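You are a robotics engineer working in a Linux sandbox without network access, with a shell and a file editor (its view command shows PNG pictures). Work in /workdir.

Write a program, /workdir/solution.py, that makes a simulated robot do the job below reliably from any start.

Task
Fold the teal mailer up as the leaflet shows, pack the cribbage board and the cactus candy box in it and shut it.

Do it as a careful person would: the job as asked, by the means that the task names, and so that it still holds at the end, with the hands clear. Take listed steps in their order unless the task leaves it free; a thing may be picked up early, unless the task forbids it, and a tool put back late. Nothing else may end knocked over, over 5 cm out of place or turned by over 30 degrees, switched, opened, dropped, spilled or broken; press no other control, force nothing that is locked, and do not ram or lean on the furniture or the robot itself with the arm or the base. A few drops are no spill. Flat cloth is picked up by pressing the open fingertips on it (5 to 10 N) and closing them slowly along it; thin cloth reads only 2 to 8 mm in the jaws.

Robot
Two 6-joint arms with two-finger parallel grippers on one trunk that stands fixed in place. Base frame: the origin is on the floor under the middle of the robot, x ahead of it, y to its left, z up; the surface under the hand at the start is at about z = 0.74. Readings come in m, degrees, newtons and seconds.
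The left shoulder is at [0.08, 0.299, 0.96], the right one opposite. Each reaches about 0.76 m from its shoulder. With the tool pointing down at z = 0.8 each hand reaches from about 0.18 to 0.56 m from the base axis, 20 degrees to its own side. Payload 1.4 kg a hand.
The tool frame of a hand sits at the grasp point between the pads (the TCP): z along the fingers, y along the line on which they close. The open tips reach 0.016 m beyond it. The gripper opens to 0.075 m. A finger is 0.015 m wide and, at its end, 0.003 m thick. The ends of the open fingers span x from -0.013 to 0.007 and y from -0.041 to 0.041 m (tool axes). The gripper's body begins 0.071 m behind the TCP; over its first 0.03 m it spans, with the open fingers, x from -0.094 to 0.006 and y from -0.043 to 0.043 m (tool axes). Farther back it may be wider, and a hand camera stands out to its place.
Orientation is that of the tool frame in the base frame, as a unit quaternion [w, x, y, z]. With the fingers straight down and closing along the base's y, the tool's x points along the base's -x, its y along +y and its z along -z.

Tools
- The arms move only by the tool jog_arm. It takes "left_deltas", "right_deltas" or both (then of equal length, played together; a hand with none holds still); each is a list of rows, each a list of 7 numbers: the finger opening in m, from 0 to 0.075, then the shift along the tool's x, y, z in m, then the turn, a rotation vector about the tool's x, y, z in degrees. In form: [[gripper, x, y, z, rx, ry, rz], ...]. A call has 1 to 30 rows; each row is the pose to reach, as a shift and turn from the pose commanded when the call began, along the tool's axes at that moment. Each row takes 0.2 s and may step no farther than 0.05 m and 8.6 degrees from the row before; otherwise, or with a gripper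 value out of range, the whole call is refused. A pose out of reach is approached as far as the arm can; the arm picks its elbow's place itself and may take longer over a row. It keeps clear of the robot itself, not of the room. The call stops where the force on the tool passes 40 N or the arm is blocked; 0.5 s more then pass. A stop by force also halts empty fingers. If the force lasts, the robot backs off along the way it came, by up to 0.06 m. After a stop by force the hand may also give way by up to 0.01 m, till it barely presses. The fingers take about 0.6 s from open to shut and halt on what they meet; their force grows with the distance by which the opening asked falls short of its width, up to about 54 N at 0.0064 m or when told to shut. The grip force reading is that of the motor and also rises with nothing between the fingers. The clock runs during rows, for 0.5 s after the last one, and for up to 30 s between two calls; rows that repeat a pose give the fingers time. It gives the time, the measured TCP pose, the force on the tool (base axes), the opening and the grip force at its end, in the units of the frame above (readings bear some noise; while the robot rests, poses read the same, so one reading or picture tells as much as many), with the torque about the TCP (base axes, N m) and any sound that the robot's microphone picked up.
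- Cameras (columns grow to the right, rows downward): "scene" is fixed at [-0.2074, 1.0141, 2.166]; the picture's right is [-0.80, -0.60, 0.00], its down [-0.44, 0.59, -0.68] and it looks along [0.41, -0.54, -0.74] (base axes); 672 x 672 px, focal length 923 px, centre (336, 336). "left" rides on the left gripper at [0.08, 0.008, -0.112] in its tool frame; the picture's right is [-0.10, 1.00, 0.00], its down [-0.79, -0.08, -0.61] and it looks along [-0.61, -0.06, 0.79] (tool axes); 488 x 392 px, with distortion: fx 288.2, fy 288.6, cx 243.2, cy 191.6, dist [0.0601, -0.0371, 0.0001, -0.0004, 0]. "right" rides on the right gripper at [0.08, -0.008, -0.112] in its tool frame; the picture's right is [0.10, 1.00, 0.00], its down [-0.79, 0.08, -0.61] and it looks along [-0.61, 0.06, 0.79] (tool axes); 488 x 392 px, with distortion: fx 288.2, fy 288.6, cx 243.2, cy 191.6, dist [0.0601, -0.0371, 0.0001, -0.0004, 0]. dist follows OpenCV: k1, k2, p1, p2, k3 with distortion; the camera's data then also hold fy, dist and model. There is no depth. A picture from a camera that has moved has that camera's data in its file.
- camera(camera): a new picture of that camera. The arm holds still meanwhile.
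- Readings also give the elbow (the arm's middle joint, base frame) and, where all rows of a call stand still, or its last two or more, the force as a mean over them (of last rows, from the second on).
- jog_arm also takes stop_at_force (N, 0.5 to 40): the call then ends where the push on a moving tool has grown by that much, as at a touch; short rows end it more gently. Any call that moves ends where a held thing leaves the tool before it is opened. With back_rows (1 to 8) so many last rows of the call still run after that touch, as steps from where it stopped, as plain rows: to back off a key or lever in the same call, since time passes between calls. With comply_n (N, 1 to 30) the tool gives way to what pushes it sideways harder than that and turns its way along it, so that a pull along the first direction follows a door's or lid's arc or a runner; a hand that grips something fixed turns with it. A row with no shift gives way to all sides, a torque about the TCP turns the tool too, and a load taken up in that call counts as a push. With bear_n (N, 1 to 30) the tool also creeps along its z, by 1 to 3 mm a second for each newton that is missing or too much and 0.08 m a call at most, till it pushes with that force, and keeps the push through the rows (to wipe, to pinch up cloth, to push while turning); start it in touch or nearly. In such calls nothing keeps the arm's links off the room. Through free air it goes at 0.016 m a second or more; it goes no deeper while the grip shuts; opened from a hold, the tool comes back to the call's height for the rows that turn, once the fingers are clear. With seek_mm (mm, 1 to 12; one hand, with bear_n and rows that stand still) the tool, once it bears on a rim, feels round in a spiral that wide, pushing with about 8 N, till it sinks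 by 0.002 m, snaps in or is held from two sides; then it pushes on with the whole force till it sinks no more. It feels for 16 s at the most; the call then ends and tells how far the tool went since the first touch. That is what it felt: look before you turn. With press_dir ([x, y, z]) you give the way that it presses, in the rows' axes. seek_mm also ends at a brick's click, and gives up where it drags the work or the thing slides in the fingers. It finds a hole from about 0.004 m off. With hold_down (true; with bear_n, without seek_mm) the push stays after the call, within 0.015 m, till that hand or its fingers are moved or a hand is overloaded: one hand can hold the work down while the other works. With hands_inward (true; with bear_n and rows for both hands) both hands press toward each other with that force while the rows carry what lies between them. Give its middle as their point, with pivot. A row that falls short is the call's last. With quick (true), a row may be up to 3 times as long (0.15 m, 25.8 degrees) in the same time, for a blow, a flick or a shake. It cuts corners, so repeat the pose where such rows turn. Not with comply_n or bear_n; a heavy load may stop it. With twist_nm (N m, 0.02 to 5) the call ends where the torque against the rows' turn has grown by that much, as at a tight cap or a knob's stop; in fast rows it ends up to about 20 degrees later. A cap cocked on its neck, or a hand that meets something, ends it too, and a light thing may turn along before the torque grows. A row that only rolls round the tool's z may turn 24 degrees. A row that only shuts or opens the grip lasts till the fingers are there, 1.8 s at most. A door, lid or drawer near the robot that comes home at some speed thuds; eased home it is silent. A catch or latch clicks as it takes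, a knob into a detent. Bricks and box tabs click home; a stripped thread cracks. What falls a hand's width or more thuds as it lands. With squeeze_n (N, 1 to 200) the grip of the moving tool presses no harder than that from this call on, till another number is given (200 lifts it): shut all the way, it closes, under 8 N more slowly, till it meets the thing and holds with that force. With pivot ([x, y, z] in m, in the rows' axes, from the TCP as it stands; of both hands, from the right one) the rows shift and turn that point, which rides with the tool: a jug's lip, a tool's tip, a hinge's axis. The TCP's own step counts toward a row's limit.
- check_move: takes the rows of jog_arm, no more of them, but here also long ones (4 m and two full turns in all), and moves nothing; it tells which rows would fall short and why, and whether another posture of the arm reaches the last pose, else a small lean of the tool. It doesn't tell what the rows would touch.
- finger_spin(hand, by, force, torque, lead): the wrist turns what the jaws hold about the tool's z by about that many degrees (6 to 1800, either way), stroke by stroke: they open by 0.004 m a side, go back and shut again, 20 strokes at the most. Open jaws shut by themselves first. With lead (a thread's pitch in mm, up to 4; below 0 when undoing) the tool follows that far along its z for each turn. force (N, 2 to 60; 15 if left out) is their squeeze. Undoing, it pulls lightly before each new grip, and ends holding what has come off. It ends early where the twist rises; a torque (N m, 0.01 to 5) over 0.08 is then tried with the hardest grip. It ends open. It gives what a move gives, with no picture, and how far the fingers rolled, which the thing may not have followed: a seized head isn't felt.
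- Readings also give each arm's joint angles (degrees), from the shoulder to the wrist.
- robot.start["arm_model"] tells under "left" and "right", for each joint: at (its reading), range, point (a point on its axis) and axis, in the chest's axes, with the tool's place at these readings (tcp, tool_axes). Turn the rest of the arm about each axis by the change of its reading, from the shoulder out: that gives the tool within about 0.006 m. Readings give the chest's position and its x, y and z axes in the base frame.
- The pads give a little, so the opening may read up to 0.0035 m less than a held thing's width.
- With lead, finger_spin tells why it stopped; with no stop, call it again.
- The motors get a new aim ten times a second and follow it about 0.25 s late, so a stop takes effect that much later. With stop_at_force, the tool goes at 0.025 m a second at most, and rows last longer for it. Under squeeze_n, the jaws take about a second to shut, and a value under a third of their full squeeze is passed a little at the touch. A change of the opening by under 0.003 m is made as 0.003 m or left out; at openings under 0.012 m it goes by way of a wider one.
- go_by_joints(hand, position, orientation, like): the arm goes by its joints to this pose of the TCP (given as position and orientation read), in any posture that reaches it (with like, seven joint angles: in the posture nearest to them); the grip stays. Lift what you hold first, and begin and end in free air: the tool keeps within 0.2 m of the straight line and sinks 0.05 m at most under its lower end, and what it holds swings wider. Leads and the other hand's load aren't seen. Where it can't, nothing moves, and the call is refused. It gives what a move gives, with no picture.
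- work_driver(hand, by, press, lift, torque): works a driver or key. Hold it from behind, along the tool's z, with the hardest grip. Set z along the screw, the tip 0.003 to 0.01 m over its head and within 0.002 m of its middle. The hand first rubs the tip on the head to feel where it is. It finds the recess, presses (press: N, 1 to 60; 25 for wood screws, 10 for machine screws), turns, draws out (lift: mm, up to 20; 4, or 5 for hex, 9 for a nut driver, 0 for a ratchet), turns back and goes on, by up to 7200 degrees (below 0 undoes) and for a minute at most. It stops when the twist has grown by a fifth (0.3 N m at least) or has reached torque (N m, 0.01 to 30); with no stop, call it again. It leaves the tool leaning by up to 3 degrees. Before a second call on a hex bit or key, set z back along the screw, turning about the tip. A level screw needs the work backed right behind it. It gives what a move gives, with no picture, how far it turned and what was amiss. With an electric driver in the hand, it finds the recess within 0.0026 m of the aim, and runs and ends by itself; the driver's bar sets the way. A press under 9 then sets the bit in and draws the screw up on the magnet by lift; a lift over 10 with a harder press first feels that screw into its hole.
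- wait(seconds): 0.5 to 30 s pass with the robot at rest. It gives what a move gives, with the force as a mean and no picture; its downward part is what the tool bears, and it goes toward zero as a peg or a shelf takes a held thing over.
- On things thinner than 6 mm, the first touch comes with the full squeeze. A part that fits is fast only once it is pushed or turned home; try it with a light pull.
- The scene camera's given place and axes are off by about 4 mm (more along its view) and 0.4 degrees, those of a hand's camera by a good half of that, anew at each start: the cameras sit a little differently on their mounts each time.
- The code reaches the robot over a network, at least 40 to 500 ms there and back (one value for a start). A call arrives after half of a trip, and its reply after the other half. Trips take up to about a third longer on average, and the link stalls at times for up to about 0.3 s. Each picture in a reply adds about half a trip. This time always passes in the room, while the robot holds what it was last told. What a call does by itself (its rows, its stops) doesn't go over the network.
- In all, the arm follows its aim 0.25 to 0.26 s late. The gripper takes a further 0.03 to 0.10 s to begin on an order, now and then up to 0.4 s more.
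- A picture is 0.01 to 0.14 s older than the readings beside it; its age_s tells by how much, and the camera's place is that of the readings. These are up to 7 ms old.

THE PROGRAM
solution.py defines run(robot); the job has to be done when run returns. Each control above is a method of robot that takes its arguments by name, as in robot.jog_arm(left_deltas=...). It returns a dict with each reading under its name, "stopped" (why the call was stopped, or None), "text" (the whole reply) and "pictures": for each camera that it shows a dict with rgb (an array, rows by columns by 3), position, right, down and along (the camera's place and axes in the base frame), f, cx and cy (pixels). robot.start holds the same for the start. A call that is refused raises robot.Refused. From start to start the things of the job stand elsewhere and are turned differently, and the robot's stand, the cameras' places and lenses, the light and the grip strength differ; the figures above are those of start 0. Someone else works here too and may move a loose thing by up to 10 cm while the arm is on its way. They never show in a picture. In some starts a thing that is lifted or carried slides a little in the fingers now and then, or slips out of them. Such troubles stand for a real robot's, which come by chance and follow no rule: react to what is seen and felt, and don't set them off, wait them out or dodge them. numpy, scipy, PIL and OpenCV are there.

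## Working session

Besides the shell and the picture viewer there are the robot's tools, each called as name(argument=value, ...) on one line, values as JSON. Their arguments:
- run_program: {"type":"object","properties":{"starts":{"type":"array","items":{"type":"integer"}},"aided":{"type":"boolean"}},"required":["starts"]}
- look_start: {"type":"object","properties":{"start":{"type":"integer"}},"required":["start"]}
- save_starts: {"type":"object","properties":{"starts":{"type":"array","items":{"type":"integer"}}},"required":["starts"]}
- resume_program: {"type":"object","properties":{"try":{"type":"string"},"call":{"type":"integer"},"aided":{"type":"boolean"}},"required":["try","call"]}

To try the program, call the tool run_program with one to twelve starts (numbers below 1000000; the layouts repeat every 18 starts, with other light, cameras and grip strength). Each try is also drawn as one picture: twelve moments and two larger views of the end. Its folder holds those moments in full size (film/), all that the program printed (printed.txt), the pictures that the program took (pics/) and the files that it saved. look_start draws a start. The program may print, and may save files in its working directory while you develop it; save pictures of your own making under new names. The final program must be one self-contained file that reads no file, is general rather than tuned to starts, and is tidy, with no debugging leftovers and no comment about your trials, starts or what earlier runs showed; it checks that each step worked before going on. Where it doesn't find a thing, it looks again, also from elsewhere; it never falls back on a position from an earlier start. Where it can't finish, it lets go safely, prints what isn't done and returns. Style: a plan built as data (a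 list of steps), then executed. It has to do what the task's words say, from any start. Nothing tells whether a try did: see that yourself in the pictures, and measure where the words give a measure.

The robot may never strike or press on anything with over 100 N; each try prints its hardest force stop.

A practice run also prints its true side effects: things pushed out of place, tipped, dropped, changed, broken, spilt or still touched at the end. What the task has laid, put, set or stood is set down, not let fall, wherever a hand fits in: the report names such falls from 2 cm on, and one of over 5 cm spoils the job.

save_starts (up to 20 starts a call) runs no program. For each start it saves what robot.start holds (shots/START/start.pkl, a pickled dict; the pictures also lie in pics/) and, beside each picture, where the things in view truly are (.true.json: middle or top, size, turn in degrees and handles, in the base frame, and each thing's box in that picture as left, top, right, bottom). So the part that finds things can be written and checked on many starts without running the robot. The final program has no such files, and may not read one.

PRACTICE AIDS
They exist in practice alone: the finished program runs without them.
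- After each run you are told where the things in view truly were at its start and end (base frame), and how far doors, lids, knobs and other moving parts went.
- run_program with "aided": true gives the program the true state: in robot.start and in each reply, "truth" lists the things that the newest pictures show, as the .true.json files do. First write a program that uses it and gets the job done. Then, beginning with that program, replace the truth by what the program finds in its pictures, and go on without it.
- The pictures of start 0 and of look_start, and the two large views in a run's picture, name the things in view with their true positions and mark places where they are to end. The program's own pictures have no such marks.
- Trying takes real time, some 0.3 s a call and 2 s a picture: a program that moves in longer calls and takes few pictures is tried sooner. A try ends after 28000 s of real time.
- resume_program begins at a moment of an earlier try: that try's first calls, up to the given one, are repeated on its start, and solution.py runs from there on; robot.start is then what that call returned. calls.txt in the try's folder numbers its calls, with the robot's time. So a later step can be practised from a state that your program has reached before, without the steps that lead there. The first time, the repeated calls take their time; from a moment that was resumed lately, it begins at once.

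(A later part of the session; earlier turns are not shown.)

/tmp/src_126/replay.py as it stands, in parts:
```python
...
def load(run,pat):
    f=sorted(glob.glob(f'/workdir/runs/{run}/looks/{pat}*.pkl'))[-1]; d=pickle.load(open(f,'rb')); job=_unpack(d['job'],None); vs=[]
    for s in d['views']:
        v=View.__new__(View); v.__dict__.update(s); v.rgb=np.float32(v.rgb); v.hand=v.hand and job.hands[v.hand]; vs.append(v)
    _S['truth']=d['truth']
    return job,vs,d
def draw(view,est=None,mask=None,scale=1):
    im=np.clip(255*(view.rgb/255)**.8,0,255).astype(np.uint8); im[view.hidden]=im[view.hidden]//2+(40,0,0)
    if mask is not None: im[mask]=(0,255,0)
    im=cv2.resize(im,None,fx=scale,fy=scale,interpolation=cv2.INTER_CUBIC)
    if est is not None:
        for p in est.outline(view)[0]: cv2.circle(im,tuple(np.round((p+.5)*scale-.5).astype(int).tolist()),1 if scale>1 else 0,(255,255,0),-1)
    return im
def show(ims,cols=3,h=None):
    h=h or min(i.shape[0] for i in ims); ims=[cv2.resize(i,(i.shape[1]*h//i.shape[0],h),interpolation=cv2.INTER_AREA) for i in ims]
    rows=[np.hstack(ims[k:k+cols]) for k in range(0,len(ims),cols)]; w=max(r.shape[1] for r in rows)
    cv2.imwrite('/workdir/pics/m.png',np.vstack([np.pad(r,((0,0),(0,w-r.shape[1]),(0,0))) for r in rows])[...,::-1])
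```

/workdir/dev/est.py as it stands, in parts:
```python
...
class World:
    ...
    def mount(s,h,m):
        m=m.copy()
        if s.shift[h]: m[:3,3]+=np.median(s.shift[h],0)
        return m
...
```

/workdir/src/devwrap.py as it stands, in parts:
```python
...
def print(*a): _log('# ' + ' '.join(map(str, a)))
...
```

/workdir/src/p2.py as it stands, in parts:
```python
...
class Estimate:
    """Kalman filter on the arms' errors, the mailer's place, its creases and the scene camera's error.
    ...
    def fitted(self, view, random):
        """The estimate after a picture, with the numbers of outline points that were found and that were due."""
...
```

run_program(starts=[100,103,104,59,62,64], aided=true)

```text
start 100: the program ran to its end; ended at 1204 s after 992 calls; force stops 0; side effects: none; picture: runs/132_start100/film.png
truly, at the start (base frame, m): teal mailer middle [0.47, 0.033, 0.741], turned 47.0 degrees; cribbage board middle [0.316, 0.357, 0.748], turned -155.0 degrees; teal mailer inside top [0.467, 0.036, 0.743], turned 47.0 degrees; cactus candy box middle [0.323, -0.207, 0.749], turned 82.0 degrees; teal mailer left inner wall middle [0.342, -0.105, 0.741], turned to -0.0 degrees (shut 90.0, open 0.0); teal mailer left wall top middle [0.365, -0.081, 0.741], turned to -0.0 degrees (shut 90.0, open 0.0); teal mailer left outer wall middle [0.388, -0.055, 0.741], turned to -0.0 degrees (shut 90.0, open 0.0); teal mailer left back ear middle [0.337, 0.01, 0.741], turned to 0.0 degrees (shut 90.0, open 0.0); teal mailer left front ear middle [0.457, -0.101, 0.741], turned to -0.0 degrees (shut 90.0, open 0.0); teal mailer left lid wing middle [0.281, 0.071, 0.741], turned to 0.0 degrees (shut 90.0, open 0.0); teal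 mailer back wall middle [0.408, 0.09, 0.741], turned to -0.0 degrees (shut 90.0, open 0.0); teal mailer front wall middle [0.53, -0.023, 0.741], turned to 0.0 degrees (shut 90.0, open 0.0); teal mailer lid middle [0.349, 0.145, 0.741], turned to -0.0 degrees (shut 90.0, open 0.0); mailer leaflet middle [0.579, -0.329, 0.873], turned -84.0 degrees; teal mailer tuck flap middle [0.292, 0.197, 0.741], turned to -0.0 degrees (shut 90.0, open 0.0); teal mailer right back ear middle [0.483, 0.168, 0.741], turned to 0.0 degrees (shut 90.0, open 0.0)
truly, at the end (base frame, m): teal mailer left wall top middle [0.38, 0.136, 0.804], turned to 92.7 degrees (shut 90.0, open 0.0); teal mailer left outer wall middle [0.38, 0.14, 0.773], turned to 89.6 degrees (shut 90.0, open 0.0); teal mailer left lid wing middle [0.381, 0.128, 0.779], turned to 89.9 degrees (shut 90.0, open 0.0); teal mailer left inner wall middle [0.38, 0.133, 0.774], turned to 86.7 degrees (shut 90.0, open 0.0); teal mailer lid middle [0.375, 0.051, 0.802], turned to 91.4 degrees (shut 90.0, open 0.0); mailer leaflet middle [0.579, -0.329, 0.873], turned -84.0 degrees; teal mailer front wall middle [0.323, 0.054, 0.773], turned to 89.2 degrees (shut 90.0, open 0.0); teal mailer tuck flap middle [0.326, 0.054, 0.772], turned to 88.1 degrees (shut 90.0, open 0.0); teal mailer right wall top middle [0.37, -0.034, 0.805], turned to 90.3 degrees (shut 90.0, open 0.0); teal mailer right outer wall middle [0.37, -0.037, 0.773], turned to 89.6 degrees (shut 90.0, open 0.0); teal mailer right inner wall middle [0.37, -0.03, 0.774], turned to 89.0 degrees (shut 90.0, open 0.0); teal mailer back wall middle [0.426, 0.048, 0.773], turned to 91.2 degrees (shut 90.0, open 0.0); teal mailer right lid wing middle [0.372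, -0.025, 0.779], turned to 91.4 degrees (shut 90.0, open 0.0)
truly, parts that move: teal mailer left inner wall turns from 90 (shut) to 0 (open) degrees: -0 at the start, -0 to 109.4 on the way, 86.7 at the end; teal mailer left wall top turns from 90 (shut) to 0 (open) degrees: -0 at the start, -0 to 99.4 on the way, 92.7 at the end; teal mailer left outer wall turns from 90 (shut) to 0 (open) degrees: -0 at the start, -0 to 90.4 on the way, 89.6 at the end; teal mailer left back ear turns from 90 (shut) to 0 (open) degrees: 0 at the start, -9.9 to 141.2 on the way, 89.5 at the end; teal mailer left front ear turns from 90 (shut) to 0 (open) degrees: -0 at the start, -5.3 to 156.1 on the way, 89.4 at the end; teal mailer left lid wing turns from 90 (shut) to 0 (open) degrees: 0 at the start, -2.3 to 152.1 on the way, 89.9 at the end; teal mailer back wall turns from 90 (shut) to 0 (open) degrees: -0 at the start, -0 to 137.8 on the way, 91.2 at the end; teal mailer front wall turns from 90 (shut) to 0 (open) degrees: 0 at the start, 0 to 138.6 on the way, 89.2 at the end
DONE
box[376 54 -93] err[1 3 -0] fr=88 ba=93 li=90 fl=88 lfe=90 lbe=90 lo=90 lt=88(93) li=91(87) lw=90 rfe=90 rbe=90 ro=90 rt=86(90) ri=91 rw=95(91)

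start 103: the program ran to its end; ended at 868 s after 764 calls; force stops 1, the hardest at 40 N; side effects: none; picture: runs/132_start103/film.png
truly, at the start (base frame, m): teal mailer middle [0.426, -0.079, 0.741], turned -61.0 degrees; cribbage board middle [0.692, 0.246, 0.748], turned -132.0 degrees; teal mailer inside top [0.43, -0.077, 0.743], turned -61.0 degrees; cactus candy box middle [0.417, -0.363, 0.749], turned 53.0 degrees; teal mailer right front ear middle [0.407, -0.213, 0.741], turned to -0.0 degrees (shut 90.0, open 0.0); teal mailer left inner wall middle [0.335, 0.086, 0.741], turned to -0.0 degrees (shut 90.0, open 0.0); teal mailer right inner wall middle [0.518, -0.245, 0.741], turned to -0.0 degrees (shut 90.0, open 0.0)
truly, at the end (base frame, m): teal mailer middle [0.384, 0.066, 0.742], turned -65.0 degrees; cribbage board middle [0.334, 0.399, 0.748], turned -153.0 degrees; teal mailer inside top [0.388, 0.068, 0.743], turned -65.0 degrees; cactus candy box middle [0.327, -0.408, 0.749], turned 30.0 degrees; teal mailer front wall middle [0.309, 0.031, 0.742], turned to -0.0 degrees (shut 90.0, open 0.0); teal mailer left front ear middle [0.265, 0.129, 0.742], turned to 0.3 degrees (shut 90.0, open 0.0); teal mailer right front ear middle [0.355, -0.066, 0.742], turned to 0.2 degrees (shut 90.0, open 0.0); teal mailer left outer wall middle [0.333, 0.175, 0.742], turned to 0.2 degrees (shut 90.0, open 0.0); teal mailer back wall middle [0.459, 0.101, 0.742], turned to -0.0 degrees (shut 90.0, open 0.0); teal mailer right outer wall middle [0.435, -0.042, 0.742], turned to 0.1 degrees (shut 90.0, open 0.0); teal mailer left wall top middle [0.319, 0.207, 0.742], turned to 0.0 degrees (shut 90.0, open 0.0); teal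 mailer left back ear middle [0.413, 0.198, 0.742], turned to 0.2 degrees (shut 90.0, open 0.0); teal mailer right wall top middle [0.449, -0.074, 0.742], turned to 0.3 degrees (shut 90.0, open 0.0); teal mailer right back ear middle [0.503, 0.003, 0.742], turned to 0.2 degrees (shut 90.0, open 0.0); teal mailer left inner wall middle [0.304, 0.238, 0.742], turned to 0.0 degrees (shut 90.0, open 0.0); teal mailer right inner wall middle [0.464, -0.105, 0.742], turned to -0.0 degrees (shut 90.0, open 0.0)
truly, parts that move: teal mailer right front ear turns from 90 (shut) to 0 (open) degrees: -0 at the start, -0 to 0.2 on the way, 0.2 at the end; teal mailer left inner wall turns from 90 (shut) to 0 (open) degrees: -0 at the start, -0 to -0 on the way, 0 at the end; teal mailer right inner wall turns from 90 (shut) to 0 (open) degrees: -0 at the start, -0 to -0 on the way, -0 at the end; teal mailer left wall top turns from 90 (shut) to 0 (open) degrees: -0 at the start, -0 to 0.1 on the way, 0 at the end; teal mailer left back ear turns from 90 (shut) to 0 (open) degrees: 0 at the start, 0 to 0.2 on the way, 0.2 at the end; teal mailer left outer wall turns from 90 (shut) to 0 (open) degrees: -0 at the start, -0 to 0.2 on the way, 0.2 at the end; teal mailer left lid wing turns from 90 (shut) to 0 (open) degrees: 0 at the start, 0 to 0.2 on the way, 0.1 at the end; teal mailer left front ear turns from 90 (shut) to 0 (open) degrees: -0 at the start, -0 to 0.3 on the way, 0.3 at the end
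stopped
box[377 62 -65] err[-7 -4 0] fr=11(-0)

start 104: the program ran to its end; ended at 1114 s after 949 calls; force stops 0; side effects: prize box left back ear is still touched; picture: runs/132_start104/film.png
truly, at the start (base frame, m): teal mailer middle [0.421, 0.043, 0.741], turned -109.0 degrees; cribbage board middle [0.648, 0.306, 0.748], turned -80.0 degrees; teal mailer inside top [0.425, 0.042, 0.743], turned -109.0 degrees; cactus candy box middle [0.542, -0.252, 0.749], turned -55.0 degrees; teal mailer right inner wall middle [0.358, -0.135, 0.741], turned to -0.0 degrees (shut 90.0, open 0.0); teal mailer right wall top middle [0.37, -0.103, 0.741], turned to -0.0 degrees (shut 90.0, open 0.0); teal mailer left front ear middle [0.38, 0.172, 0.741], turned to -0.0 degrees (shut 90.0, open 0.0); teal mailer left inner wall middle [0.484, 0.221, 0.741], turned to -0.0 degrees (shut 90.0, open 0.0)
truly, at the end (base frame, m): teal mailer middle [0.359, 0.068, 0.742], turned -97.0 degrees; cribbage board middle [0.351, 0.418, 0.748], turned 1.0 degrees; cactus candy box middle [0.365, -0.396, 0.749], turned 1.0 degrees; teal mailer left back ear middle [0.421, 0.169, 0.771], turned to 7.4 degrees (shut 90.0, open 0.0); teal mailer left lid wing middle [0.434, 0.161, 0.853], turned to 0.8 degrees (shut 90.0, open 0.0); teal mailer left outer wall middle [0.373, 0.187, 0.742], turned to 0.8 degrees (shut 90.0, open 0.0); teal mailer right wall top middle [0.343, -0.064, 0.793], turned to 13.9 degrees (shut 90.0, open 0.0); teal mailer right inner wall middle [0.346, -0.04, 0.811], turned to 87.6 degrees (shut 90.0, open 0.0); teal mailer left wall top middle [0.377, 0.221, 0.742], turned to 0.8 degrees (shut 90.0, open 0.0); teal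 mailer left inner wall middle [0.381, 0.255, 0.743], turned to 0.7 degrees (shut 90.0, open 0.0); teal mailer right front ear middle [0.316, -0.014, 0.776], turned to 86.2 degrees (shut 90.0, open 0.0); teal mailer right outer wall middle [0.346, -0.041, 0.767], turned to 46.6 degrees (shut 90.0, open 0.0); teal mailer left front ear middle [0.316, 0.181, 0.771], turned to -0.6 degrees (shut 90.0, open 0.0); teal mailer right lid wing middle [0.403, -0.036, 0.857], turned to 21.1 degrees (shut 90.0, open 0.0); teal mailer back wall middle [0.411, 0.062, 0.774], turned to 88.1 degrees (shut 90.0, open 0.0); teal mailer right back ear middle [0.378, -0.021, 0.774], turned to 87.4 degrees (shut 90.0, open 0.0)
truly, parts that move: teal mailer right inner wall turns from 90 (shut) to 0 (open) degrees: -0 at the start, -0.1 to 143.5 on the way, 87.6 at the end; teal mailer right wall top turns from 90 (shut) to 0 (open) degrees: -0 at the start, -12.8 to 89.5 on the way, 13.9 at the end; teal mailer left front ear turns from 90 (shut) to 0 (open) degrees: -0 at the start, -5.7 to 0.1 on the way, -0.6 at the end; teal mailer left inner wall turns from 90 (shut) to 0 (open) degrees: -0 at the start, -0 to 1.1 on the way, 0.7 at the end; teal mailer left wall top turns from 90 (shut) to 0 (open) degrees: -0 at the start, -0.1 to 6.1 on the way, 0.8 at the end; teal mailer left outer wall turns from 90 (shut) to 0 (open) degrees: -0 at the start, -0 to 2.9 on the way, 0.8 at the end; teal mailer front wall turns from 90 (shut) to 0 (open) degrees: 0 at the start, 0 to 138.8 on the way, 82.4 at the end; teal mailer left back ear turns from 90 (shut) to 0 (open) degrees: 0 at the start, -15.6 to 12.8 on the way, 7.4 at the end
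stopped
box[359 57 -97] err[0 -11 0] fr=81 ba=86 li=-8(-11) lbe=5 rfe=83(86) rbe=101(87) ro=60(47) rt=60(14) ri=60(88) rw=48(21)

start 59: the program ran to its end; ended at 1516 s after 965 calls; force stops 0; side effects: none; picture: runs/132_start59/film.png
truly, at the start (base frame, m): teal mailer middle [0.484, 0.18, 0.741], turned 169.0 degrees; cribbage board middle [0.334, 0.357, 0.748], turned -169.0 degrees; teal mailer inside top [0.483, 0.176, 0.743], turned 169.0 degrees; cactus candy box middle [0.335, -0.272, 0.749], turned -49.0 degrees; teal mailer right wall top middle [0.332, 0.21, 0.741], turned to -0.0 degrees (shut 90.0, open 0.0); teal mailer right inner wall middle [0.298, 0.216, 0.741], turned to -0.0 degrees (shut 90.0, open 0.0); teal mailer right outer wall middle [0.366, 0.203, 0.741], turned to -0.0 degrees (shut 90.0, open 0.0); teal mailer right front ear middle [0.394, 0.281, 0.741], turned to -0.0 degrees (shut 90.0, open 0.0); teal mailer right back ear middle [0.362, 0.12, 0.741], turned to 0.0 degrees (shut 90.0, open 0.0); teal mailer right lid wing middle [0.354, 0.038, 0.741], turned to 0.0 degrees (shut 90.0, open 0.0); teal mailer tuck flap middle [0.437, -0.058, 0.741], turned to -0.0 degrees (shut 90.0, open 0.0); teal mailer front wall middle [0.499, 0.261, 0.741], turned to 0.0 degrees (shut 90.0, open 0.0); teal mailer back wall middle [0.468, 0.098, 0.741], turned to -0.0 degrees (shut 90.0, open 0.0); teal mailer lid middle [0.452, 0.018, 0.741], turned to -0.0 degrees (shut 90.0, open 0.0); teal mailer left front ear middle [0.605, 0.239, 0.741], turned to -0.0 degrees (shut 90.0, open 0.0); teal mailer left outer wall middle [0.601, 0.157, 0.741], turned to -0.0 degrees (shut 90.0, open 0.0)
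truly, at the end (base frame, m): teal mailer left wall top middle [0.36, 0.138, 0.804], turned to 91.9 degrees (shut 90.0, open 0.0); teal mailer left outer wall middle [0.36, 0.141, 0.773], turned to 89.6 degrees (shut 90.0, open 0.0); teal mailer left inner wall middle [0.36, 0.134, 0.774], turned to 87.4 degrees (shut 90.0, open 0.0); teal mailer left lid wing middle [0.361, 0.129, 0.779], turned to 91.4 degrees (shut 90.0, open 0.0); mailer leaflet middle [0.568, -0.353, 0.873], turned -84.0 degrees; teal mailer lid middle [0.359, 0.053, 0.802], turned to 91.2 degrees (shut 90.0, open 0.0); teal mailer front wall middle [0.307, 0.054, 0.773], turned to 89.2 degrees (shut 90.0, open 0.0); teal mailer tuck flap middle [0.31, 0.053, 0.772], turned to 88.4 degrees (shut 90.0, open 0.0); teal mailer right wall top middle [0.358, -0.032, 0.804], turned to 91.0 degrees (shut 90.0, open 0.0); teal mailer right outer wall middle [0.357, -0.036, 0.773], turned to 89.6 degrees (shut 90.0, open 0.0); teal mailer back wall middle [0.41, 0.052, 0.773], turned to 91.2 degrees (shut 90.0, open 0.0); teal mailer right inner wall middle [0.358, -0.029, 0.774], turned to 88.4 degrees (shut 90.0, open 0.0); teal mailer right lid wing middle [0.359, -0.024, 0.779], turned to 91.4 degrees (shut 90.0, open 0.0)
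truly, parts that move: teal mailer right wall top turns from 90 (shut) to 0 (open) degrees: -0 at the start, -0 to 92.7 on the way, 91 at the end; teal mailer right inner wall turns from 90 (shut) to 0 (open) degrees: -0 at the start, -0.1 to 110.1 on the way, 88.4 at the end; teal mailer right outer wall turns from 90 (shut) to 0 (open) degrees: -0 at the start, -0.7 to 90.4 on the way, 89.6 at the end; teal mailer right front ear turns from 90 (shut) to 0 (open) degrees: -0 at the start, -5.8 to 152.5 on the way, 89.5 at the end; teal mailer right back ear turns from 90 (shut) to 0 (open) degrees: 0 at the start, -4.2 to 149.9 on the way, 89.4 at the end; teal mailer right lid wing turns from 90 (shut) to 0 (open) degrees: 0 at the start, 0 to 153.8 on the way, 91.4 at the end; teal mailer tuck flap turns from 90 (shut) to 0 (open) degrees: -0 at the start, -0 to 135.3 on the way, 88.4 at the end; teal mailer front wall turns from 90 (shut) to 0 (open) degrees: 0 at the start, 0 to 138.9 on the way, 89.2 at the end
DONE
box[361 52 -91] err[2 -1 -0] fr=89 ba=93 li=91 fl=86 lfe=90 lbe=90 lo=89 lt=87(92) li=91(87) lw=92 rfe=90 rbe=90 ro=90 rt=86(91) ri=91(88) rw=90

start 62: the program ran to its end; ended at 1030 s after 940 calls; force stops 0; side effects: none; picture: runs/132_start62/film.png
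truly, at the start (base frame, m): teal mailer middle [0.292, 0.074, 0.741], turned -88.0 degrees; cribbage board middle [0.526, 0.346, 0.748], turned -117.0 degrees; teal mailer inside top [0.296, 0.074, 0.743], turned -88.0 degrees; cactus candy box middle [0.349, -0.303, 0.749], turned 143.0 degrees; teal mailer right wall top middle [0.298, -0.081, 0.741], turned to -0.0 degrees (shut 90.0, open 0.0); teal mailer right inner wall middle [0.3, -0.115, 0.741], turned to -0.0 degrees (shut 90.0, open 0.0); teal mailer right outer wall middle [0.297, -0.046, 0.741], turned to -0.0 degrees (shut 90.0, open 0.0); teal mailer right back ear middle [0.378, -0.03, 0.741], turned to 0.0 degrees (shut 90.0, open 0.0); teal mailer right front ear middle [0.215, -0.037, 0.741], turned to -0.0 degrees (shut 90.0, open 0.0); teal mailer right lid wing middle [0.461, -0.02, 0.741], turned to 0.0 degrees (shut 90.0, open 0.0); teal mailer back wall middle [0.376, 0.077, 0.741], turned to -0.0 degrees (shut 90.0, open 0.0); teal mailer front wall middle [0.21, 0.071, 0.741], turned to 0.0 degrees (shut 90.0, open 0.0); teal mailer lid middle [0.457, 0.08, 0.741], turned to -0.0 degrees (shut 90.0, open 0.0); teal mailer tuck flap middle [0.534, 0.083, 0.741], turned to -0.0 degrees (shut 90.0, open 0.0); teal mailer left back ear middle [0.37, 0.184, 0.741], turned to 0.0 degrees (shut 90.0, open 0.0); teal mailer left outer wall middle [0.288, 0.194, 0.741], turned to -0.0 degrees (shut 90.0, open 0.0)
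truly, at the end (base frame, m): teal mailer left wall top middle [0.368, 0.132, 0.804], turned to 92.0 degrees (shut 90.0, open 0.0); teal mailer left outer wall middle [0.368, 0.136, 0.773], turned to 89.6 degrees (shut 90.0, open 0.0); teal mailer left lid wing middle [0.369, 0.124, 0.779], turned to 89.8 degrees (shut 90.0, open 0.0); teal mailer left inner wall middle [0.368, 0.129, 0.774], turned to 87.4 degrees (shut 90.0, open 0.0); teal mailer lid middle [0.367, 0.047, 0.802], turned to 91.4 degrees (shut 90.0, open 0.0); mailer leaflet middle [0.583, -0.358, 0.873], turned -96.0 degrees; teal mailer right wall top middle [0.366, -0.038, 0.805], turned to 90.3 degrees (shut 90.0, open 0.0); teal mailer front wall middle [0.315, 0.048, 0.773], turned to 89.2 degrees (shut 90.0, open 0.0); teal mailer tuck flap middle [0.318, 0.048, 0.772], turned to 88.2 degrees (shut 90.0, open 0.0); teal mailer right outer wall middle [0.366, -0.041, 0.773], turned to 89.6 degrees (shut 90.0, open 0.0); teal mailer right inner wall middle [0.366, -0.034, 0.774], turned to 89.0 degrees (shut 90.0, open 0.0); teal mailer right lid wing middle [0.368, -0.03, 0.779], turned to 90.2 degrees (shut 90.0, open 0.0); teal mailer back wall middle [0.418, 0.047, 0.773], turned to 91.2 degrees (shut 90.0, open 0.0)
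truly, parts that move: teal mailer right wall top turns from 90 (shut) to 0 (open) degrees: -0 at the start, -0 to 91.8 on the way, 90.3 at the end; teal mailer right inner wall turns from 90 (shut) to 0 (open) degrees: -0 at the start, -0.1 to 110.7 on the way, 89 at the end; teal mailer right outer wall turns from 90 (shut) to 0 (open) degrees: -0 at the start, -0.1 to 90.6 on the way, 89.6 at the end; teal mailer right back ear turns from 90 (shut) to 0 (open) degrees: 0 at the start, -4.3 to 150.4 on the way, 89.4 at the end; teal mailer right front ear turns from 90 (shut) to 0 (open) degrees: -0 at the start, -6.7 to 157 on the way, 89.4 at the end; teal mailer right lid wing turns from 90 (shut) to 0 (open) degrees: 0 at the start, -1.8 to 152 on the way, 90.2 at the end; teal mailer back wall turns from 90 (shut) to 0 (open) degrees: -0 at the start, -0 to 137.7 on the way, 91.2 at the end; teal mailer front wall turns from 90 (shut) to 0 (open) degrees: 0 at the start, 0 to 139.6 on the way, 89.2 at the end
DONE
box[367 49 -91] err[0 2 0] fr=89 ba=93 li=91 fl=86 lfe=90 lbe=90 lo=90 lt=87(92) li=91(87) lw=88 rfe=90 rbe=90 ro=89 rt=86(90) ri=91 rw=87(90)

start 64: the program ran to its end; ended at 1171 s after 938 calls; force stops 1, the hardest at 40 N; side effects: none; picture: runs/132_start64/film.png
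truly, at the start (base frame, m): teal mailer middle [0.47, 0.033, 0.741], turned 47.0 degrees; cribbage board middle [0.316, 0.357, 0.748], turned -155.0 degrees; teal mailer inside top [0.467, 0.036, 0.743], turned 47.0 degrees; cactus candy box middle [0.323, -0.207, 0.749], turned 82.0 degrees; teal mailer left inner wall middle [0.342, -0.105, 0.741], turned to -0.0 degrees (shut 90.0, open 0.0); teal mailer left wall top middle [0.365, -0.081, 0.741], turned to -0.0 degrees (shut 90.0, open 0.0); teal mailer left outer wall middle [0.388, -0.055, 0.741], turned to -0.0 degrees (shut 90.0, open 0.0); teal mailer left back ear middle [0.337, 0.01, 0.741], turned to 0.0 degrees (shut 90.0, open 0.0); teal mailer left front ear middle [0.457, -0.101, 0.741], turned to -0.0 degrees (shut 90.0, open 0.0); teal mailer tuck flap middle [0.292, 0.197, 0.741], turned to -0.0 degrees (shut 90.0, open 0.0); teal mailer lid middle [0.349, 0.145, 0.741], turned to -0.0 degrees (shut 90.0, open 0.0); teal mailer left lid wing middle [0.281, 0.071, 0.741], turned to 0.0 degrees (shut 90.0, open 0.0); teal mailer right lid wing middle [0.417, 0.218, 0.741], turned to 0.0 degrees (shut 90.0, open 0.0); teal mailer back wall middle [0.408, 0.09, 0.741], turned to -0.0 degrees (shut 90.0, open 0.0); teal mailer front wall middle [0.53, -0.023, 0.741], turned to 0.0 degrees (shut 90.0, open 0.0); teal mailer right back ear middle [0.483, 0.168, 0.741], turned to 0.0 degrees (shut 90.0, open 0.0)
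truly, at the end (base frame, m): teal mailer left wall top middle [0.372, 0.129, 0.804], turned to 90.8 degrees (shut 90.0, open 0.0); teal mailer left outer wall middle [0.372, 0.132, 0.773], turned to 89.6 degrees (shut 90.0, open 0.0); teal mailer left lid wing middle [0.373, 0.12, 0.779], turned to 89.8 degrees (shut 90.0, open 0.0); mailer leaflet middle [0.579, -0.329, 0.873], turned -84.0 degrees; teal mailer lid middle [0.369, 0.043, 0.802], turned to 91.4 degrees (shut 90.0, open 0.0); teal mailer front wall middle [0.317, 0.045, 0.773], turned to 89.2 degrees (shut 90.0, open 0.0); teal mailer tuck flap middle [0.32, 0.045, 0.772], turned to 88.2 degrees (shut 90.0, open 0.0); teal mailer right wall top middle [0.366, -0.042, 0.805], turned to 90.0 degrees (shut 90.0, open 0.0); teal mailer right outer wall middle [0.366, -0.045, 0.773], turned to 89.6 degrees (shut 90.0, open 0.0); teal mailer right inner wall middle [0.366, -0.038, 0.774], turned to 89.3 degrees (shut 90.0, open 0.0); teal mailer right lid wing middle [0.368, -0.033, 0.779], turned to 90.2 degrees (shut 90.0, open 0.0); teal mailer back wall middle [0.42, 0.042, 0.773], turned to 91.2 degrees (shut 90.0, open 0.0)
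truly, parts that move: teal mailer left inner wall turns from 90 (shut) to 0 (open) degrees: -0 at the start, -0.1 to 110.4 on the way, 88.6 at the end; teal mailer left wall top turns from 90 (shut) to 0 (open) degrees: -0 at the start, -0.1 to 99 on the way, 90.8 at the end; teal mailer left outer wall turns from 90 (shut) to 0 (open) degrees: -0 at the start, -1.7 to 90.4 on the way, 89.6 at the end; teal mailer left back ear turns from 90 (shut) to 0 (open) degrees: 0 at the start, -6.4 to 148.8 on the way, 89.5 at the end; teal mailer left front ear turns from 90 (shut) to 0 (open) degrees: -0 at the start, -6.3 to 149.4 on the way, 89.4 at the end; teal mailer tuck flap turns from 90 (shut) to 0 (open) degrees: -0 at the start, -0 to 125.1 on the way, 88.2 at the end; teal mailer lid turns from 90 (shut) to 0 (open) degrees: -0 at the start, -3.9 to 91.5 on the way, 91.4 at the end; teal mailer left lid wing turns from 90 (shut) to 0 (open) degrees: 0 at the start, -0.2 to 152.1 on the way, 89.8 at the end
DONE
box[367 50 -92] err[-2 7 -0] fr=89 ba=93 li=91 fl=86 lfe=90 lbe=90 lo=89 lt=87(91) li=91 lw=90 rfe=90 rbe=90 ro=90 rt=86(90) ri=91 rw=89
```

```bash
cd /workdir; ./sm 132; W=140 ./lg 132_start103 17 260 | grep -v "^  inspect" | head -150
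```

```text
132_start59 t=1516 real=1147 cpu=133 fmai0 pcba17 +39 sbip61 +84 +105 lfw124 sbip159 lfw180 +215 +237 +259 rfw281 mfwsu303 rbw328 mbwsu369 fRbe394 fRfe431 rRsw457 b515 <click537> pRt546 fLbe569 fLfe618 rLsw644 <click693> pLt702 pcb739 +770 fLw801 fRw836 btf885 sl925 E965
132_start62 t=1030 real=910 cpu=134 fmai0 pcba17 +39 sbip61 +84 lfw103 +138 +165 +187 +209 rfw231 mfwsu253 rbw278 mbwsu319 fRbe344 fRfe381 rRsw407 {LEAFLET [4 2 0] between 280 and 421} b465 pRt490 <click499> fLbe515 {LEAFLET [7 0 -1] between 421 and 529} fLfe564 rLsw590 <click633> pLt646 pcb683 [!699 the cribbage board is not in the hand] +714 +745 fLw776 fRw811 btf860 sl900 E940
132_start64 t=1171 real=969 cpu=146 fmai0 pcba17 +39 sbip61 b86 +86 b107 +107 lfw126 +161 +183 +207 rfw229 [!239 a move was stopped: stopped in row 2 (left hand): the force on the too] +254 mfwsu282 rbw307 mbwsu348 fRbe373 fRfe410 rRsw436 pRt517 <click526> fLbe542 fLfe591 rLsw617 pLt673 <click696> pcb712 +743 fLw774 fRw809 btf858 sl898 E938
132_start100 t=1204 real=1021 cpu=153 fmai0 pcba17 +39 sbip61 b86 +86 +107 lfw126 +161 +188 +210 +232 rfw254 mfwsu276 rbw301 mbwsu342 fRbe367 fRfe404 rRsw430 b488 [!499 the arm would meet the robot's body] wRtiis502 b512 [!514 the mailer is not where it was] +533 <click558> pRt569 fLbe592 fLfe641 rLsw667 pLt725 <click748> pcb764 +795 fLw826 fRw861 btf910 sl950 E992
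132_start103 t=825 real=689 cpu=238 fmai0 pcba17 +36 [!64 a move was stopped: stopped in row 2 (left hand): the force on the too] [r!73 the cribbage board is not in the hand] +88 sbip110 b119 +135 b140 +156 b161 b177 lfw177 b182 b187 b192 b194 sbip218 lfw239 b244 b249 b254 b256 b280 b280 b280 [!280 the mailer does not look as it should] +295 b298 b303 b308 b310 b334 b334 b334 [!334 the mailer does not look as it should] sbip349 lfw370 b375 b380 b385 b387 b411 +411 b414 b416 b440 sbip440 lfw461 b466 b471 b476 b478 b502 b502 b502 [!502 the mailer does not look as it should] +517 b520 b525 b530 b532 b556 b556 b556 [!556 the mailer does not look as it should] sbip571 lfw592 b597 b602 b607 b609 b633 b633 b633 [!633 the mailer does not look as it should] +648 b651 b656 b661 b663 b687 b687 b687 [!687 the mailer does not look as it should] sbip702 lfw723 b728 b733 b738 b740 b764 b764 b764 [!764 the mailer does not look as it should]
132_start104 t=1084 real=1042 cpu=254 fmai0 b3 b17 pcba17 [!26 the left hand cannot reach] +32 [!35 the left hand cannot reach] [r!44 the cribbage board is not in the hand] +55 [!60 the left hand cannot reach] +75 +91 +113 sbip135 +158 lfw177 +212 +239 +261 +285 rfw307 mfwsu329 rbw354 mbwsu395 fRbe420 fRfe457 rRsw483 b541 pRt582 rRsw600 b622 b657 b657 b657 [!657 the mailer does not look as it should] +676 b707 b742 b742 b742 [!742 the mailer does not look as it should] +761 b792 b827 b827 b827 [!827 the mailer does not look as it should] +846 b910 b910 b910 [!910 the mailer does not look as it should] +929 [!949 the arm would meet the robot's body]
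17 LOOK lrslrs 765/1063 l[0 0 0] r[-3 2 0] box[428 -75 -61] err[2 4 0] 
17 ITEM cribb 9v [695 253 48] err[3 7 0]
17 ITEM candy 9v [419 -360 -128] err[2 3 -1]
== put the cribbage board aside | call 17 t=19 real=21 cpu=8 chk=1 | box[428 -75 -61] err[2 4 0] 
19 approach |l[-174 325 95] e[0 1 2] F[-1 -1 0] g75.0/0 
20 ITEM cribb 1v [713 225 53] h42 err[21 -21 5]
22 approach |l[-140 327 136] e[-1 0 1] F[0 1 0] g75.0/0 
23 ITEM cribb 1v [715 221 49] h42 err[23 -25 1]
25 pull_in |l[-112 360 75] e[0 -1 -1] F[-3 -2 -1] 
27 pull_in |l[-117 351 46] e[-5 -10 -15] F[1 -1 7] 
29 pull_in |l[-268 283 44] e[-19 -16 -18] F[2 1 4] 
31 pull_in |l[-258 286 47] e[-9 -14 -14] F[-1 0 1] 
33 pull_in |l[-258 287 105] e[0 1 -2] F[0 0 -1] 
36 ITEM cribb 3v [629 282 18] err[45 -29 0]
== put the cribbage board aside | call 36 t=42 real=33 cpu=10 chk=4 | box[428 -75 -61] err[2 4 0] 
38 approach |l[-222 312 87] e[1 0 3] F[-1 -2 0] g75.0/0 
39 ITEM cribb 1v [615 302 21] h21 err[31 -9 3]
41 approach |l[-239 326 118] e[3 3 9] F[-2 -3 0] g75.0/0 
42 ITEM cribb 1v [648 305 22] h57 err[64 -6 4]
44 approach |l[-232 340 137] e[-2 1 -4] F[1 2 0] g75.0/0 
45 ITEM cribb 1v [636 299 20] h25 err[52 -12 2]
47 approach |l[-231 326 109] e[1 1 0] F[2 3 1] g75.0/0 
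48 ITEM cribb 1v [618 297 21] h25 err[34 -14 3]
50 pick_up |l[-233 333 55] e[2 0 1] F[-2 -2 0] g75.0/0 
52 pick_up |l[-235 342 32] e[-1 -1 1] F[0 -2 0] g75.0/0 
54 pick_up |l[-234 344 33] e[0 1 1] F[0 -2 0] g41.7/57 
56 pick_up |l[-236 340 59] e[-3 -3 -8] F[0 0 -1] top58 g41.7/57 
58 put_aside |l[-457 169 40] e[1 -3 -2] F[1 2 -1] top58 g41.7/57 
60 set_down |l[-458 173 27] e[-1 0 8] F[1 -2 13] top15 g41.4/56 
62 set_down |l[-458 172 22] e[-1 -1 17] F[-1 -7 31] top-5 g41.4/56 
  ! {'stopped': 'stopped in row 2 (left hand): the force on the tool passed its limit at 40 N (the readings are from after the stop); the co
64 set_down |l[-456 175 24] e[0 0 0] F[-1 -1 8] top-13 g51.5/0 
TROUBLE a move was stopped: stopped in row 2 (left hand): the force on the tool passed its limit at 40 N (the readings are from after the st
#   a move was stopped: stopped in row 2 (left hand): the force on the tool passed its limit at 40 N (the readings are from after the stop);
66 clear_hands |l[-458 176 23] e[-1 0 -1] F[-1 -2 13] top5 g51.2/0 
68 check_held |l[-458 176 23] e[-1 0 -1] F[0 -1 12] g51.2/0 
70 check_held |l[-458 146 84] e[-2 -1 -4] F[0 1 0] g51.5/0 
73 ITEM cribb 3v [383 416 28] err[49 17 1]
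#   the cribbage board is not in the hand
75 clear_hands |l[-460 145 81] e[-2 -1 -3] F[1 0 1] g51.5/0 
77 clear_hands |l[-461 145 80] e[-3 -1 -4] F[1 0 1] g75.0/0 
79 clear_hands |l[-458 117 146] e[0 0 -2] F[-1 -1 -1] g75.0/0 
81 clear_hands |r[206 -110 189] e[1 0 0] F[-1 -1 -1] g75.0/0 
83 rest |l[-405 66 187] e[-1 -1 -4] F[-1 -1 -1] g75.0/0 
85 rest |r[137 -236 191] e[-1 -1 0] F[0 1 0] g75.0/0 
88 LOOK lrs 393/495 l[0 -1 0] r[2 0 -1] box[428 -75 -61] err[2 4 0] 
== put the candy box aside | call 88 t=92 real=67 cpu=21 chk=8 | box[428 -75 -61] err[2 4 0] 
90 approach |r[245 -146 89] e[0 0 0] F[-1 -1 0] g75.0/0 
91 ITEM candy 1v [421 -365 -127] h0 err[4 -2 0]
93 pick_up |r[250 -148 28] e[0 -1 0] F[0 0 1] g75.0/0 
95 pick_up |r[250 -147 3] e[0 -1 -1] F[-1 1 0] g75.0/0 
97 pick_up |r[251 -147 3] e[1 -1 -1] F[0 1 3] g54.3/53 
99 pick_up |r[250 -147 36] e[0 -1 -3] F[0 -1 -1] top46 g54.3/53 
101 put_aside |r[244 -248 37] e[-1 0 -1] F[0 0 0] top44 g54.3/53 
103 set_down |r[245 -250 14] e[-1 -2 -2] F[1 -1 0] top26 g54.3/53 
105 set_down |r[245 -249 3] e[0 -1 1] F[-1 -1 3] top11 g54.3/53 
107 set_down |r[245 -249 2] e[0 -1 1] F[0 0 0] top2 g64.4/0 
109 set_down |r[247 -247 89] e[1 1 0] F[0 0 -1] g64.4/0 
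110 ITEM candy 1v [329 -409 -150] err[2 -1 0]
== slide the blank into place | call 110 t=119 real=79 cpu=23 chk=11 | box[428 -75 -61] err[2 4 0] 
112 rest |l[-404 65 189] e[0 -1 -2] F[0 0 0] g75.0/0 
114 rest |r[139 -235 192] e[0 0 2] F[0 -1 0] g64.4/0 
116 slide_blank |l[-189 14 53] e[6 1 -1] F[-2 0 1] 
118 slide_blank |r[64 -38 55] e[-1 1 1] F[-1 -2 1] 
119 LOOK l BAD 14/162 l[0 0 0] box[428 -75 -61] err[2 4 0] 
121 LOOK lrs 376/447 l[27 -15 0] r[34 8 2] box[428 -76 -61] err[2 3 0] 
122 LOOK r 158/162 r[0 0 0] box[427 -76 -61] err[1 3 0] 
124 slide_blank |l[-194 12 11] e[1 -1 3] F[0 0 4] |r[65 -39 9] e[0 0 0] F[0 1 1] 
126 slide_blank |l[-194 14 9] e[1 1 5] F[0 -1 13] |r[64 -41 2] e[-1 -2 -1] F[-1 -1 9] 
128 slide_blank |l[-293 69 9] e[41 15 5] F[10 -2 11] |r[-88 -16 3] e[-5 7 -1] F[3 -2 3] M[402 1 -71 0] 
130 slide_blank |l[-289 68 10] e[5 -1 2] F[0 0 7] |r[-87 -16 3] e[1 0 0] F[-1 0 6] 
132 slide_blank |l[-172 9 77] e[0 -1 -4] F[0 1 -1] |r[43 -36 74] e[1 0 1] F[-1 1 0] 
135 LOOK lrs 273/482 l[-39 6 0] r[-41 3 -1] box[403 5 -70] err[1 3 1] 
== slide the blank into place | call 135 t=145 real=102 cpu=29 chk=13 | box[403 5 -70] err[1 3 1] 
137 slide_blank |l[-121 92 52] e[-4 1 -1] F[-2 -1 0] 
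139 slide_blank |r[118 -41 52] e[1 -2 -2] F[-1 2 -1] 
140 LOOK l BAD 11/137 l[0 0 0] box[403 5 -70] err[1 3 1] 
142 LOOK lrs 346/481 l[2 0 0] r[1 0 1] box[402 5 -71] err[0 3 0] 
143 LOOK r 124/126 r[0 0 0] box[402 5 -71] err[0 3 0] 
145 slide_blank |l[-117 93 9] e[0 2 0] F[-1 1 2] |r[116 -39 10] e[-1 0 1] F[0 0 1] 
147 slide_blank |l[-116 93 7] e[1 2 3] F[1 1 9] |r[119 -42 2] e[2 -3 -2] F[0 0 7] 
149 slide_blank |l[-163 96 8] e[20 17 5] F[5 2 8] |r[56 -35 2] e[-6 2 -1] F[2 -1 5] M[400 44 -75 0] 
151 slide_blank |l[-158 95 10] e[4 -1 2] F[-2 -1 3] |r[57 -35 2] e[1 0 0] F[0 -1 7] 
153 slide_blank |l[-107 88 77] e[1 0 -3] F[-1 -1 1] |r[111 -35 73] e[0 3 0] F[0 2 -1] 
156 LOOK lrs 365/523 l[-15 -15 0] r[-8 -2 0] box[401 48 -75] err[1 4 0] 
== slide the blank into place | call 156 t=167 real=122 cpu=36 chk=15 | box[401 48 -75] err[1 4 0] 
158 slide_blank |l[-117 91 54] e[0 0 0] F[0 -2 0] 
160 slide_blank |r[116 -39 55] e[-1 0 2] F[-1 0 0] 
161 LOOK l BAD 13/129 l[0 0 0] box[401 48 -75] err[1 4 0] 
163 LOOK lrs 407/456 l[-26 -2 -21] r[-1 1 1] box[402 44 -75] err[2 0 0] 
164 LOOK r 146/150 r[0 0 0] box[402 44 -75] err[2 0 0] 
166 slide_blank |l[-114 95 9] e[2 4 0] F[0 1 -1] |r[118 -40 9] e[1 -1 -1] F[0 0 0] 
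168 slide_blank |l[-120 86 -10] e[-3 -5 -15] F[0 0 1] |r[119 -41 3] e[2 -2 -1] F[-1 0 7] 
170 slide_blank |l[-177 16 -9] e[-23 -31 -14] F[1 1 0] |r[96 -41 3] e[-6 0 -1] F[2 0 5] M[390 62 -72 0] 
172 slide_blank |l[-176 15 -12] e[1 -1 -3] F[1 1 6] |r[97 -41 3] e[1 1 0] F[1 -1 7] 
174 slide_blank |l[-125 87 55] e[-1 -1 -3] F[0 -1 0] |r[124 -43 74] e[1 0 1] F[0 -1 -1] 
177 LOOK lrs BAD 219/454 l[0 0 0] r[0 0 0] box[361 66 -59] err[-28 4 13] 
177 LOOK lrs 384/433 l[3 1 0] r[4 1 0] box[391 62 -72] err[2 0 0] 
== lift the front wall | call 177 t=187 real=141 cpu=44 chk=16 | box[391 62 -72] err[2 0 0] 
179 rest |r[323 -212 191] e[1 0 0] F[-1 1 0] 
181 over_front_wall |l[-20 -75 58] e[4 3 -1] F[1 0 1] g75.0/0 
182 LOOK l BAD 0/120 l[0 0 0] box[391 62 -72] err[2 0 0] 
184 LOOK lrs 529/612 l[12 -23 0] r[22 0 1] box[391 62 -72] err[2 0 0] 
186 over_front_wall |l[-29 -78 28] e[-4 -1 -1] F[-1 0 0] g75.0/0 
187 LOOK l BAD 8/83 l[0 0 0] box[391 62 -72] err[2 0 0] 
189 LOOK lrs 538/594 l[9 -22 0] r[21 7 0] box[391 62 -72] err[2 0 0] 
191 pinch_flat_wall |l[-25 -120 5] e[0 0 0] F[0 0 1] g75.0/0 
192 LOOK l BAD 0/68 l[0 0 0] box[391 62 -72] err[2 0 0] 
194 LOOK lrs BAD 57/547 l[0 0 0] r[0 0 0] box[372 52 -66] err[-17 -10 6] 
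196 pinch_flat_wall |l[-26 -121 -2] e[-1 -1 -1] F[-1 2 2] g75.0/0 
198 pinch_flat_wall |l[-24 -99 -3] e[1 7 -2] F[-1 0 1] g75.0/0 M[393 63 -72 0] 
200 pinch_flat_wall |l[-20 -38 -7] e[5 -4 -10] F[2 4 15] g74.5/0 
202 pinch_flat_wall |l[-23 -33 -8] e[2 1 -10] F[0 -1 15] g75.0/0 
204 pinch_flat_wall |l[-23 -35 -8] e[2 -1 -10] F[2 -1 13] g68.9/0 
206 roll_up |l[-22 -22 -13] e[3 2 -16] F[0 -2 11] g65.5/0 
208 roll_up |l[-22 -18 -15] e[3 6 -17] F[0 -3 12] g65.2/0 
210 roll_up |l[-22 -13 -18] e[3 12 -20] F[-1 -3 13] g61.6/0 
212 roll_up |l[-22 -21 -9] e[3 -8 -12] F[2 1 5] g62.2/0 
214 roll_up |l[-23 -25 -9] e[2 -9 -13] F[2 0 4] g75.0/0 M[396 65 -72 0] 
216 roll_up |l[-27 -15 8] e[-2 0 -3] F[1 0 -1] g75.0/0 
218 LOOK lr 212/259 l[3 -2 0] r[4 0 0] box[397 67 -72] err[1 0 0] 
== slide the blank into place | call 218 t=233 real=175 cpu=54 chk=22 | box[397 67 -72] err[1 0 0] 
220 rest |l[-300 -20 190] e[0 -5 -2] F[1 0 0] g75.0/0 
222 slide_blank |l[-114 94 56] e[2 3 1] F[-1 -2 -1] 
224 slide_blank |r[114 -39 55] e[-3 0 1] F[0 -1 0] 
225 LOOK l 72/134 l[-7 -1 9] box[396 66 -72] err[0 -1 0] 
226 LOOK r 138/139 r[1 1 0] box[395 65 -72] err[-1 -2 0] 
228 slide_blank |l[-118 91 8] e[-1 0 -1] F[0 -1 0] |r[116 -40 9] e[-1 -1 -1] F[0 0 1] 
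230 slide_blank |l[-118 89 -1] e[-1 -2 -5] F[2 3 8] |r[117 -41 2] e[0 -2 -2] F[-1 0 7] 
232 slide_blank |l[-135 40 2] e[-8 -17 -3] F[3 3 5] |r[125 -56 3] e[5 -9 -1] F[-3 2 5] M[370 59 -65 0] 
234 slide_blank |l[-136 40 1] e[0 0 -1] F[0 1 7] |r[124 -55 3] e[-1 1 -1] F[0 -1 7] 
236 slide_blank |l[-123 91 69] e[-2 0 -2] F[-1 -1 -1] |r[122 -42 73] e[1 1 0] F[0 0 -2] 
239 LOOK lrs 379/452 l[-1 -8 -2] r[-3 -1 0] box[370 58 -65] err[0 -1 0] 
== lift the front wall | call 239 t=255 real=189 cpu=57 chk=23 | box[370 58 -65] err[0 -1 0] 
241 rest |r[298 -231 191] e[0 -1 0] F[0 1 0] 
243 over_front_wall |l[-25 -77 57] e[0 0 -2] F[0 0 1] g75.0/0 
244 LOOK l BAD 0/112 l[0 0 0] box[370 58 -65] err[0 -1 0] 
246 LOOK lrs 537/599 l[8 -22 0] r[21 1 0] box[370 58 -65] err[0 -1 0] 
248 over_front_wall |l[-24 -78 30] e[1 0 1] F[-1 0 1] g75.0/0 
249 LOOK l BAD 0/92 l[0 0 0] box[370 58 -65] err[0 -1 0] 
251 LOOK lrs 521/589 l[8 -23 0] r[24 7 0] box[370 58 -65] err[0 -1 0] 
253 pinch_flat_wall |l[-25 -119 4] e[0 1 -1] F[1 1 0] g75.0/0 
254 LOOK l BAD 0/71 l[0 0 0] box[370 58 -65] err[0 -1 0] 
256 LOOK lrs BAD 38/522 l[0 0 0] r[0 0 0] box[351 46 -60] err[-19 -13 5] 
258 pinch_flat_wall |l[-25 -120 2] e[0 1 3] F[0 1 5] g75.0/0 
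260 pinch_flat_wall |l[-26 -101 2] e[-1 4 3] F[-1 0 1] g75.0/0 M[378 63 -65 0] 
```

```bash
cd /workdir; ls runs/132_start103/looks | head -30 | tr '\n' ' '; W=140 ./lg 132_start103 0 17; cat > /tmp/e5.py <<'E'
exec(open('/workdir/src/replay.py').read())
np.set_printoptions(precision=1,suppress=True,linewidth=200)
ims=[]
job,vs,d=load('132_start103','017_itemr')
for v in vs:
    if v.hand is job.left: ims.append(draw(v,job.estimate)); print(job.estimate.fitted(v,job.random)[1:], v.mount[:3,3])
print(job.left.mount_errors, job.right.mount_errors)
for s in(-1,1):
    e=job.estimate.state[Estimate.ARMS[s]]; print(np.degrees(e[:6]),e[6:9],np.degrees(e[9:12]),e[12:15],np.degrees(e[15:18]))
for n in('119_look','182_look','187_look'):
    job,vs,d=load('132_start103',n); ims.append(draw(vs[0],job.estimate))
show(ims,3,330)
E
python3 /tmp/e5.py
```

```text
017_itema.pkl 017_itemr.pkl 020_itemr.pkl 023_itemr.pkl 036_itemr.pkl 039_itemr.pkl 042_itemr.pkl 045_itemr.pkl 048_itemr.pkl 073_itemr.pkl 088_inspect.pkl 091_itema.pkl 110_itema.pkl 119_look.pkl 122_look.pkl 135_inspect.pkl 140_look.pkl 143_look.pkl 156_inspect.pkl 161_look.pkl 164_look.pkl 177_inspect.pkl 182_look.pkl 187_look.pkl 192_look.pkl 218_inspect.pkl 225_look.pkl 226_look.pkl 239_inspect.pkl 244_look.pkl == find the mailer and the items | call 0 t=0 real=0 cpu=1 chk=0 | box[0 0 0] err[-426 79 61] 
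3 LOOK slr 493/513 l[12 17 10] r[5 6 -1] box[428 -75 -61] err[2 4 0] 
  CHECK1 {'stopped': 'None', 'text': 'every row is in reach', 'every row is in reach': '', 'truth': "[{'name': 'teal mailer', 'centre': [0.4
5 look_around |l[-385 102 190] e[-1 0 -1] F[0 1 0] g75.0/0 M[426 -79 -61 0] 
7 look_around |r[156 -200 191] e[-2 0 1] F[0 0 0] g75.0/0 
12 look_around |l[-334 187 191] e[2 -1 0] F[0 -1 0] g75.0/0 
14 look_around |r[206 -113 189] e[0 0 -2] F[-1 -1 0] g75.0/0 
17 LOOK lrslrs 765/1063 l[0 0 0] r[-3 2 0] box[428 -75 -61] err[2 4 0] 
17 ITEM cribb 9v [695 253 48] err[3 7 0]
17 ITEM candy 9v [419 -360 -128] err[2 3 -1]
== put the cribbage board aside | call 17 t=19 real=21 cpu=8 chk=1 | box[428 -75 -61] err[2 4 0] 
(17, 32) [  79.5    8.5 -128. ]
(14, 142) [  78.7    8.4 -128.3]
(16, 103) [  79.6    8.3 -128.3]
[array([-0.7,  1.5, -0.5]), array([-1.4,  1.4, -0.2])] []
[-0.2 -0.6 -0.7 -0.7 -2.1  1.6] [-0.2 -0.  -0.2] [ 0.  -0.  -0.2] [ 2.9 -0.5  3.4] [-0.  -0.1  0. ]
[-0.1  0.8 -0.3 -0.6  0.  -1. ] [ 2.1 -0.6  0.1] [ 0.1  0.1 -0.1] [ 1.8  3.8 -2.1] [-0.1 -0.6 -0. ]
```

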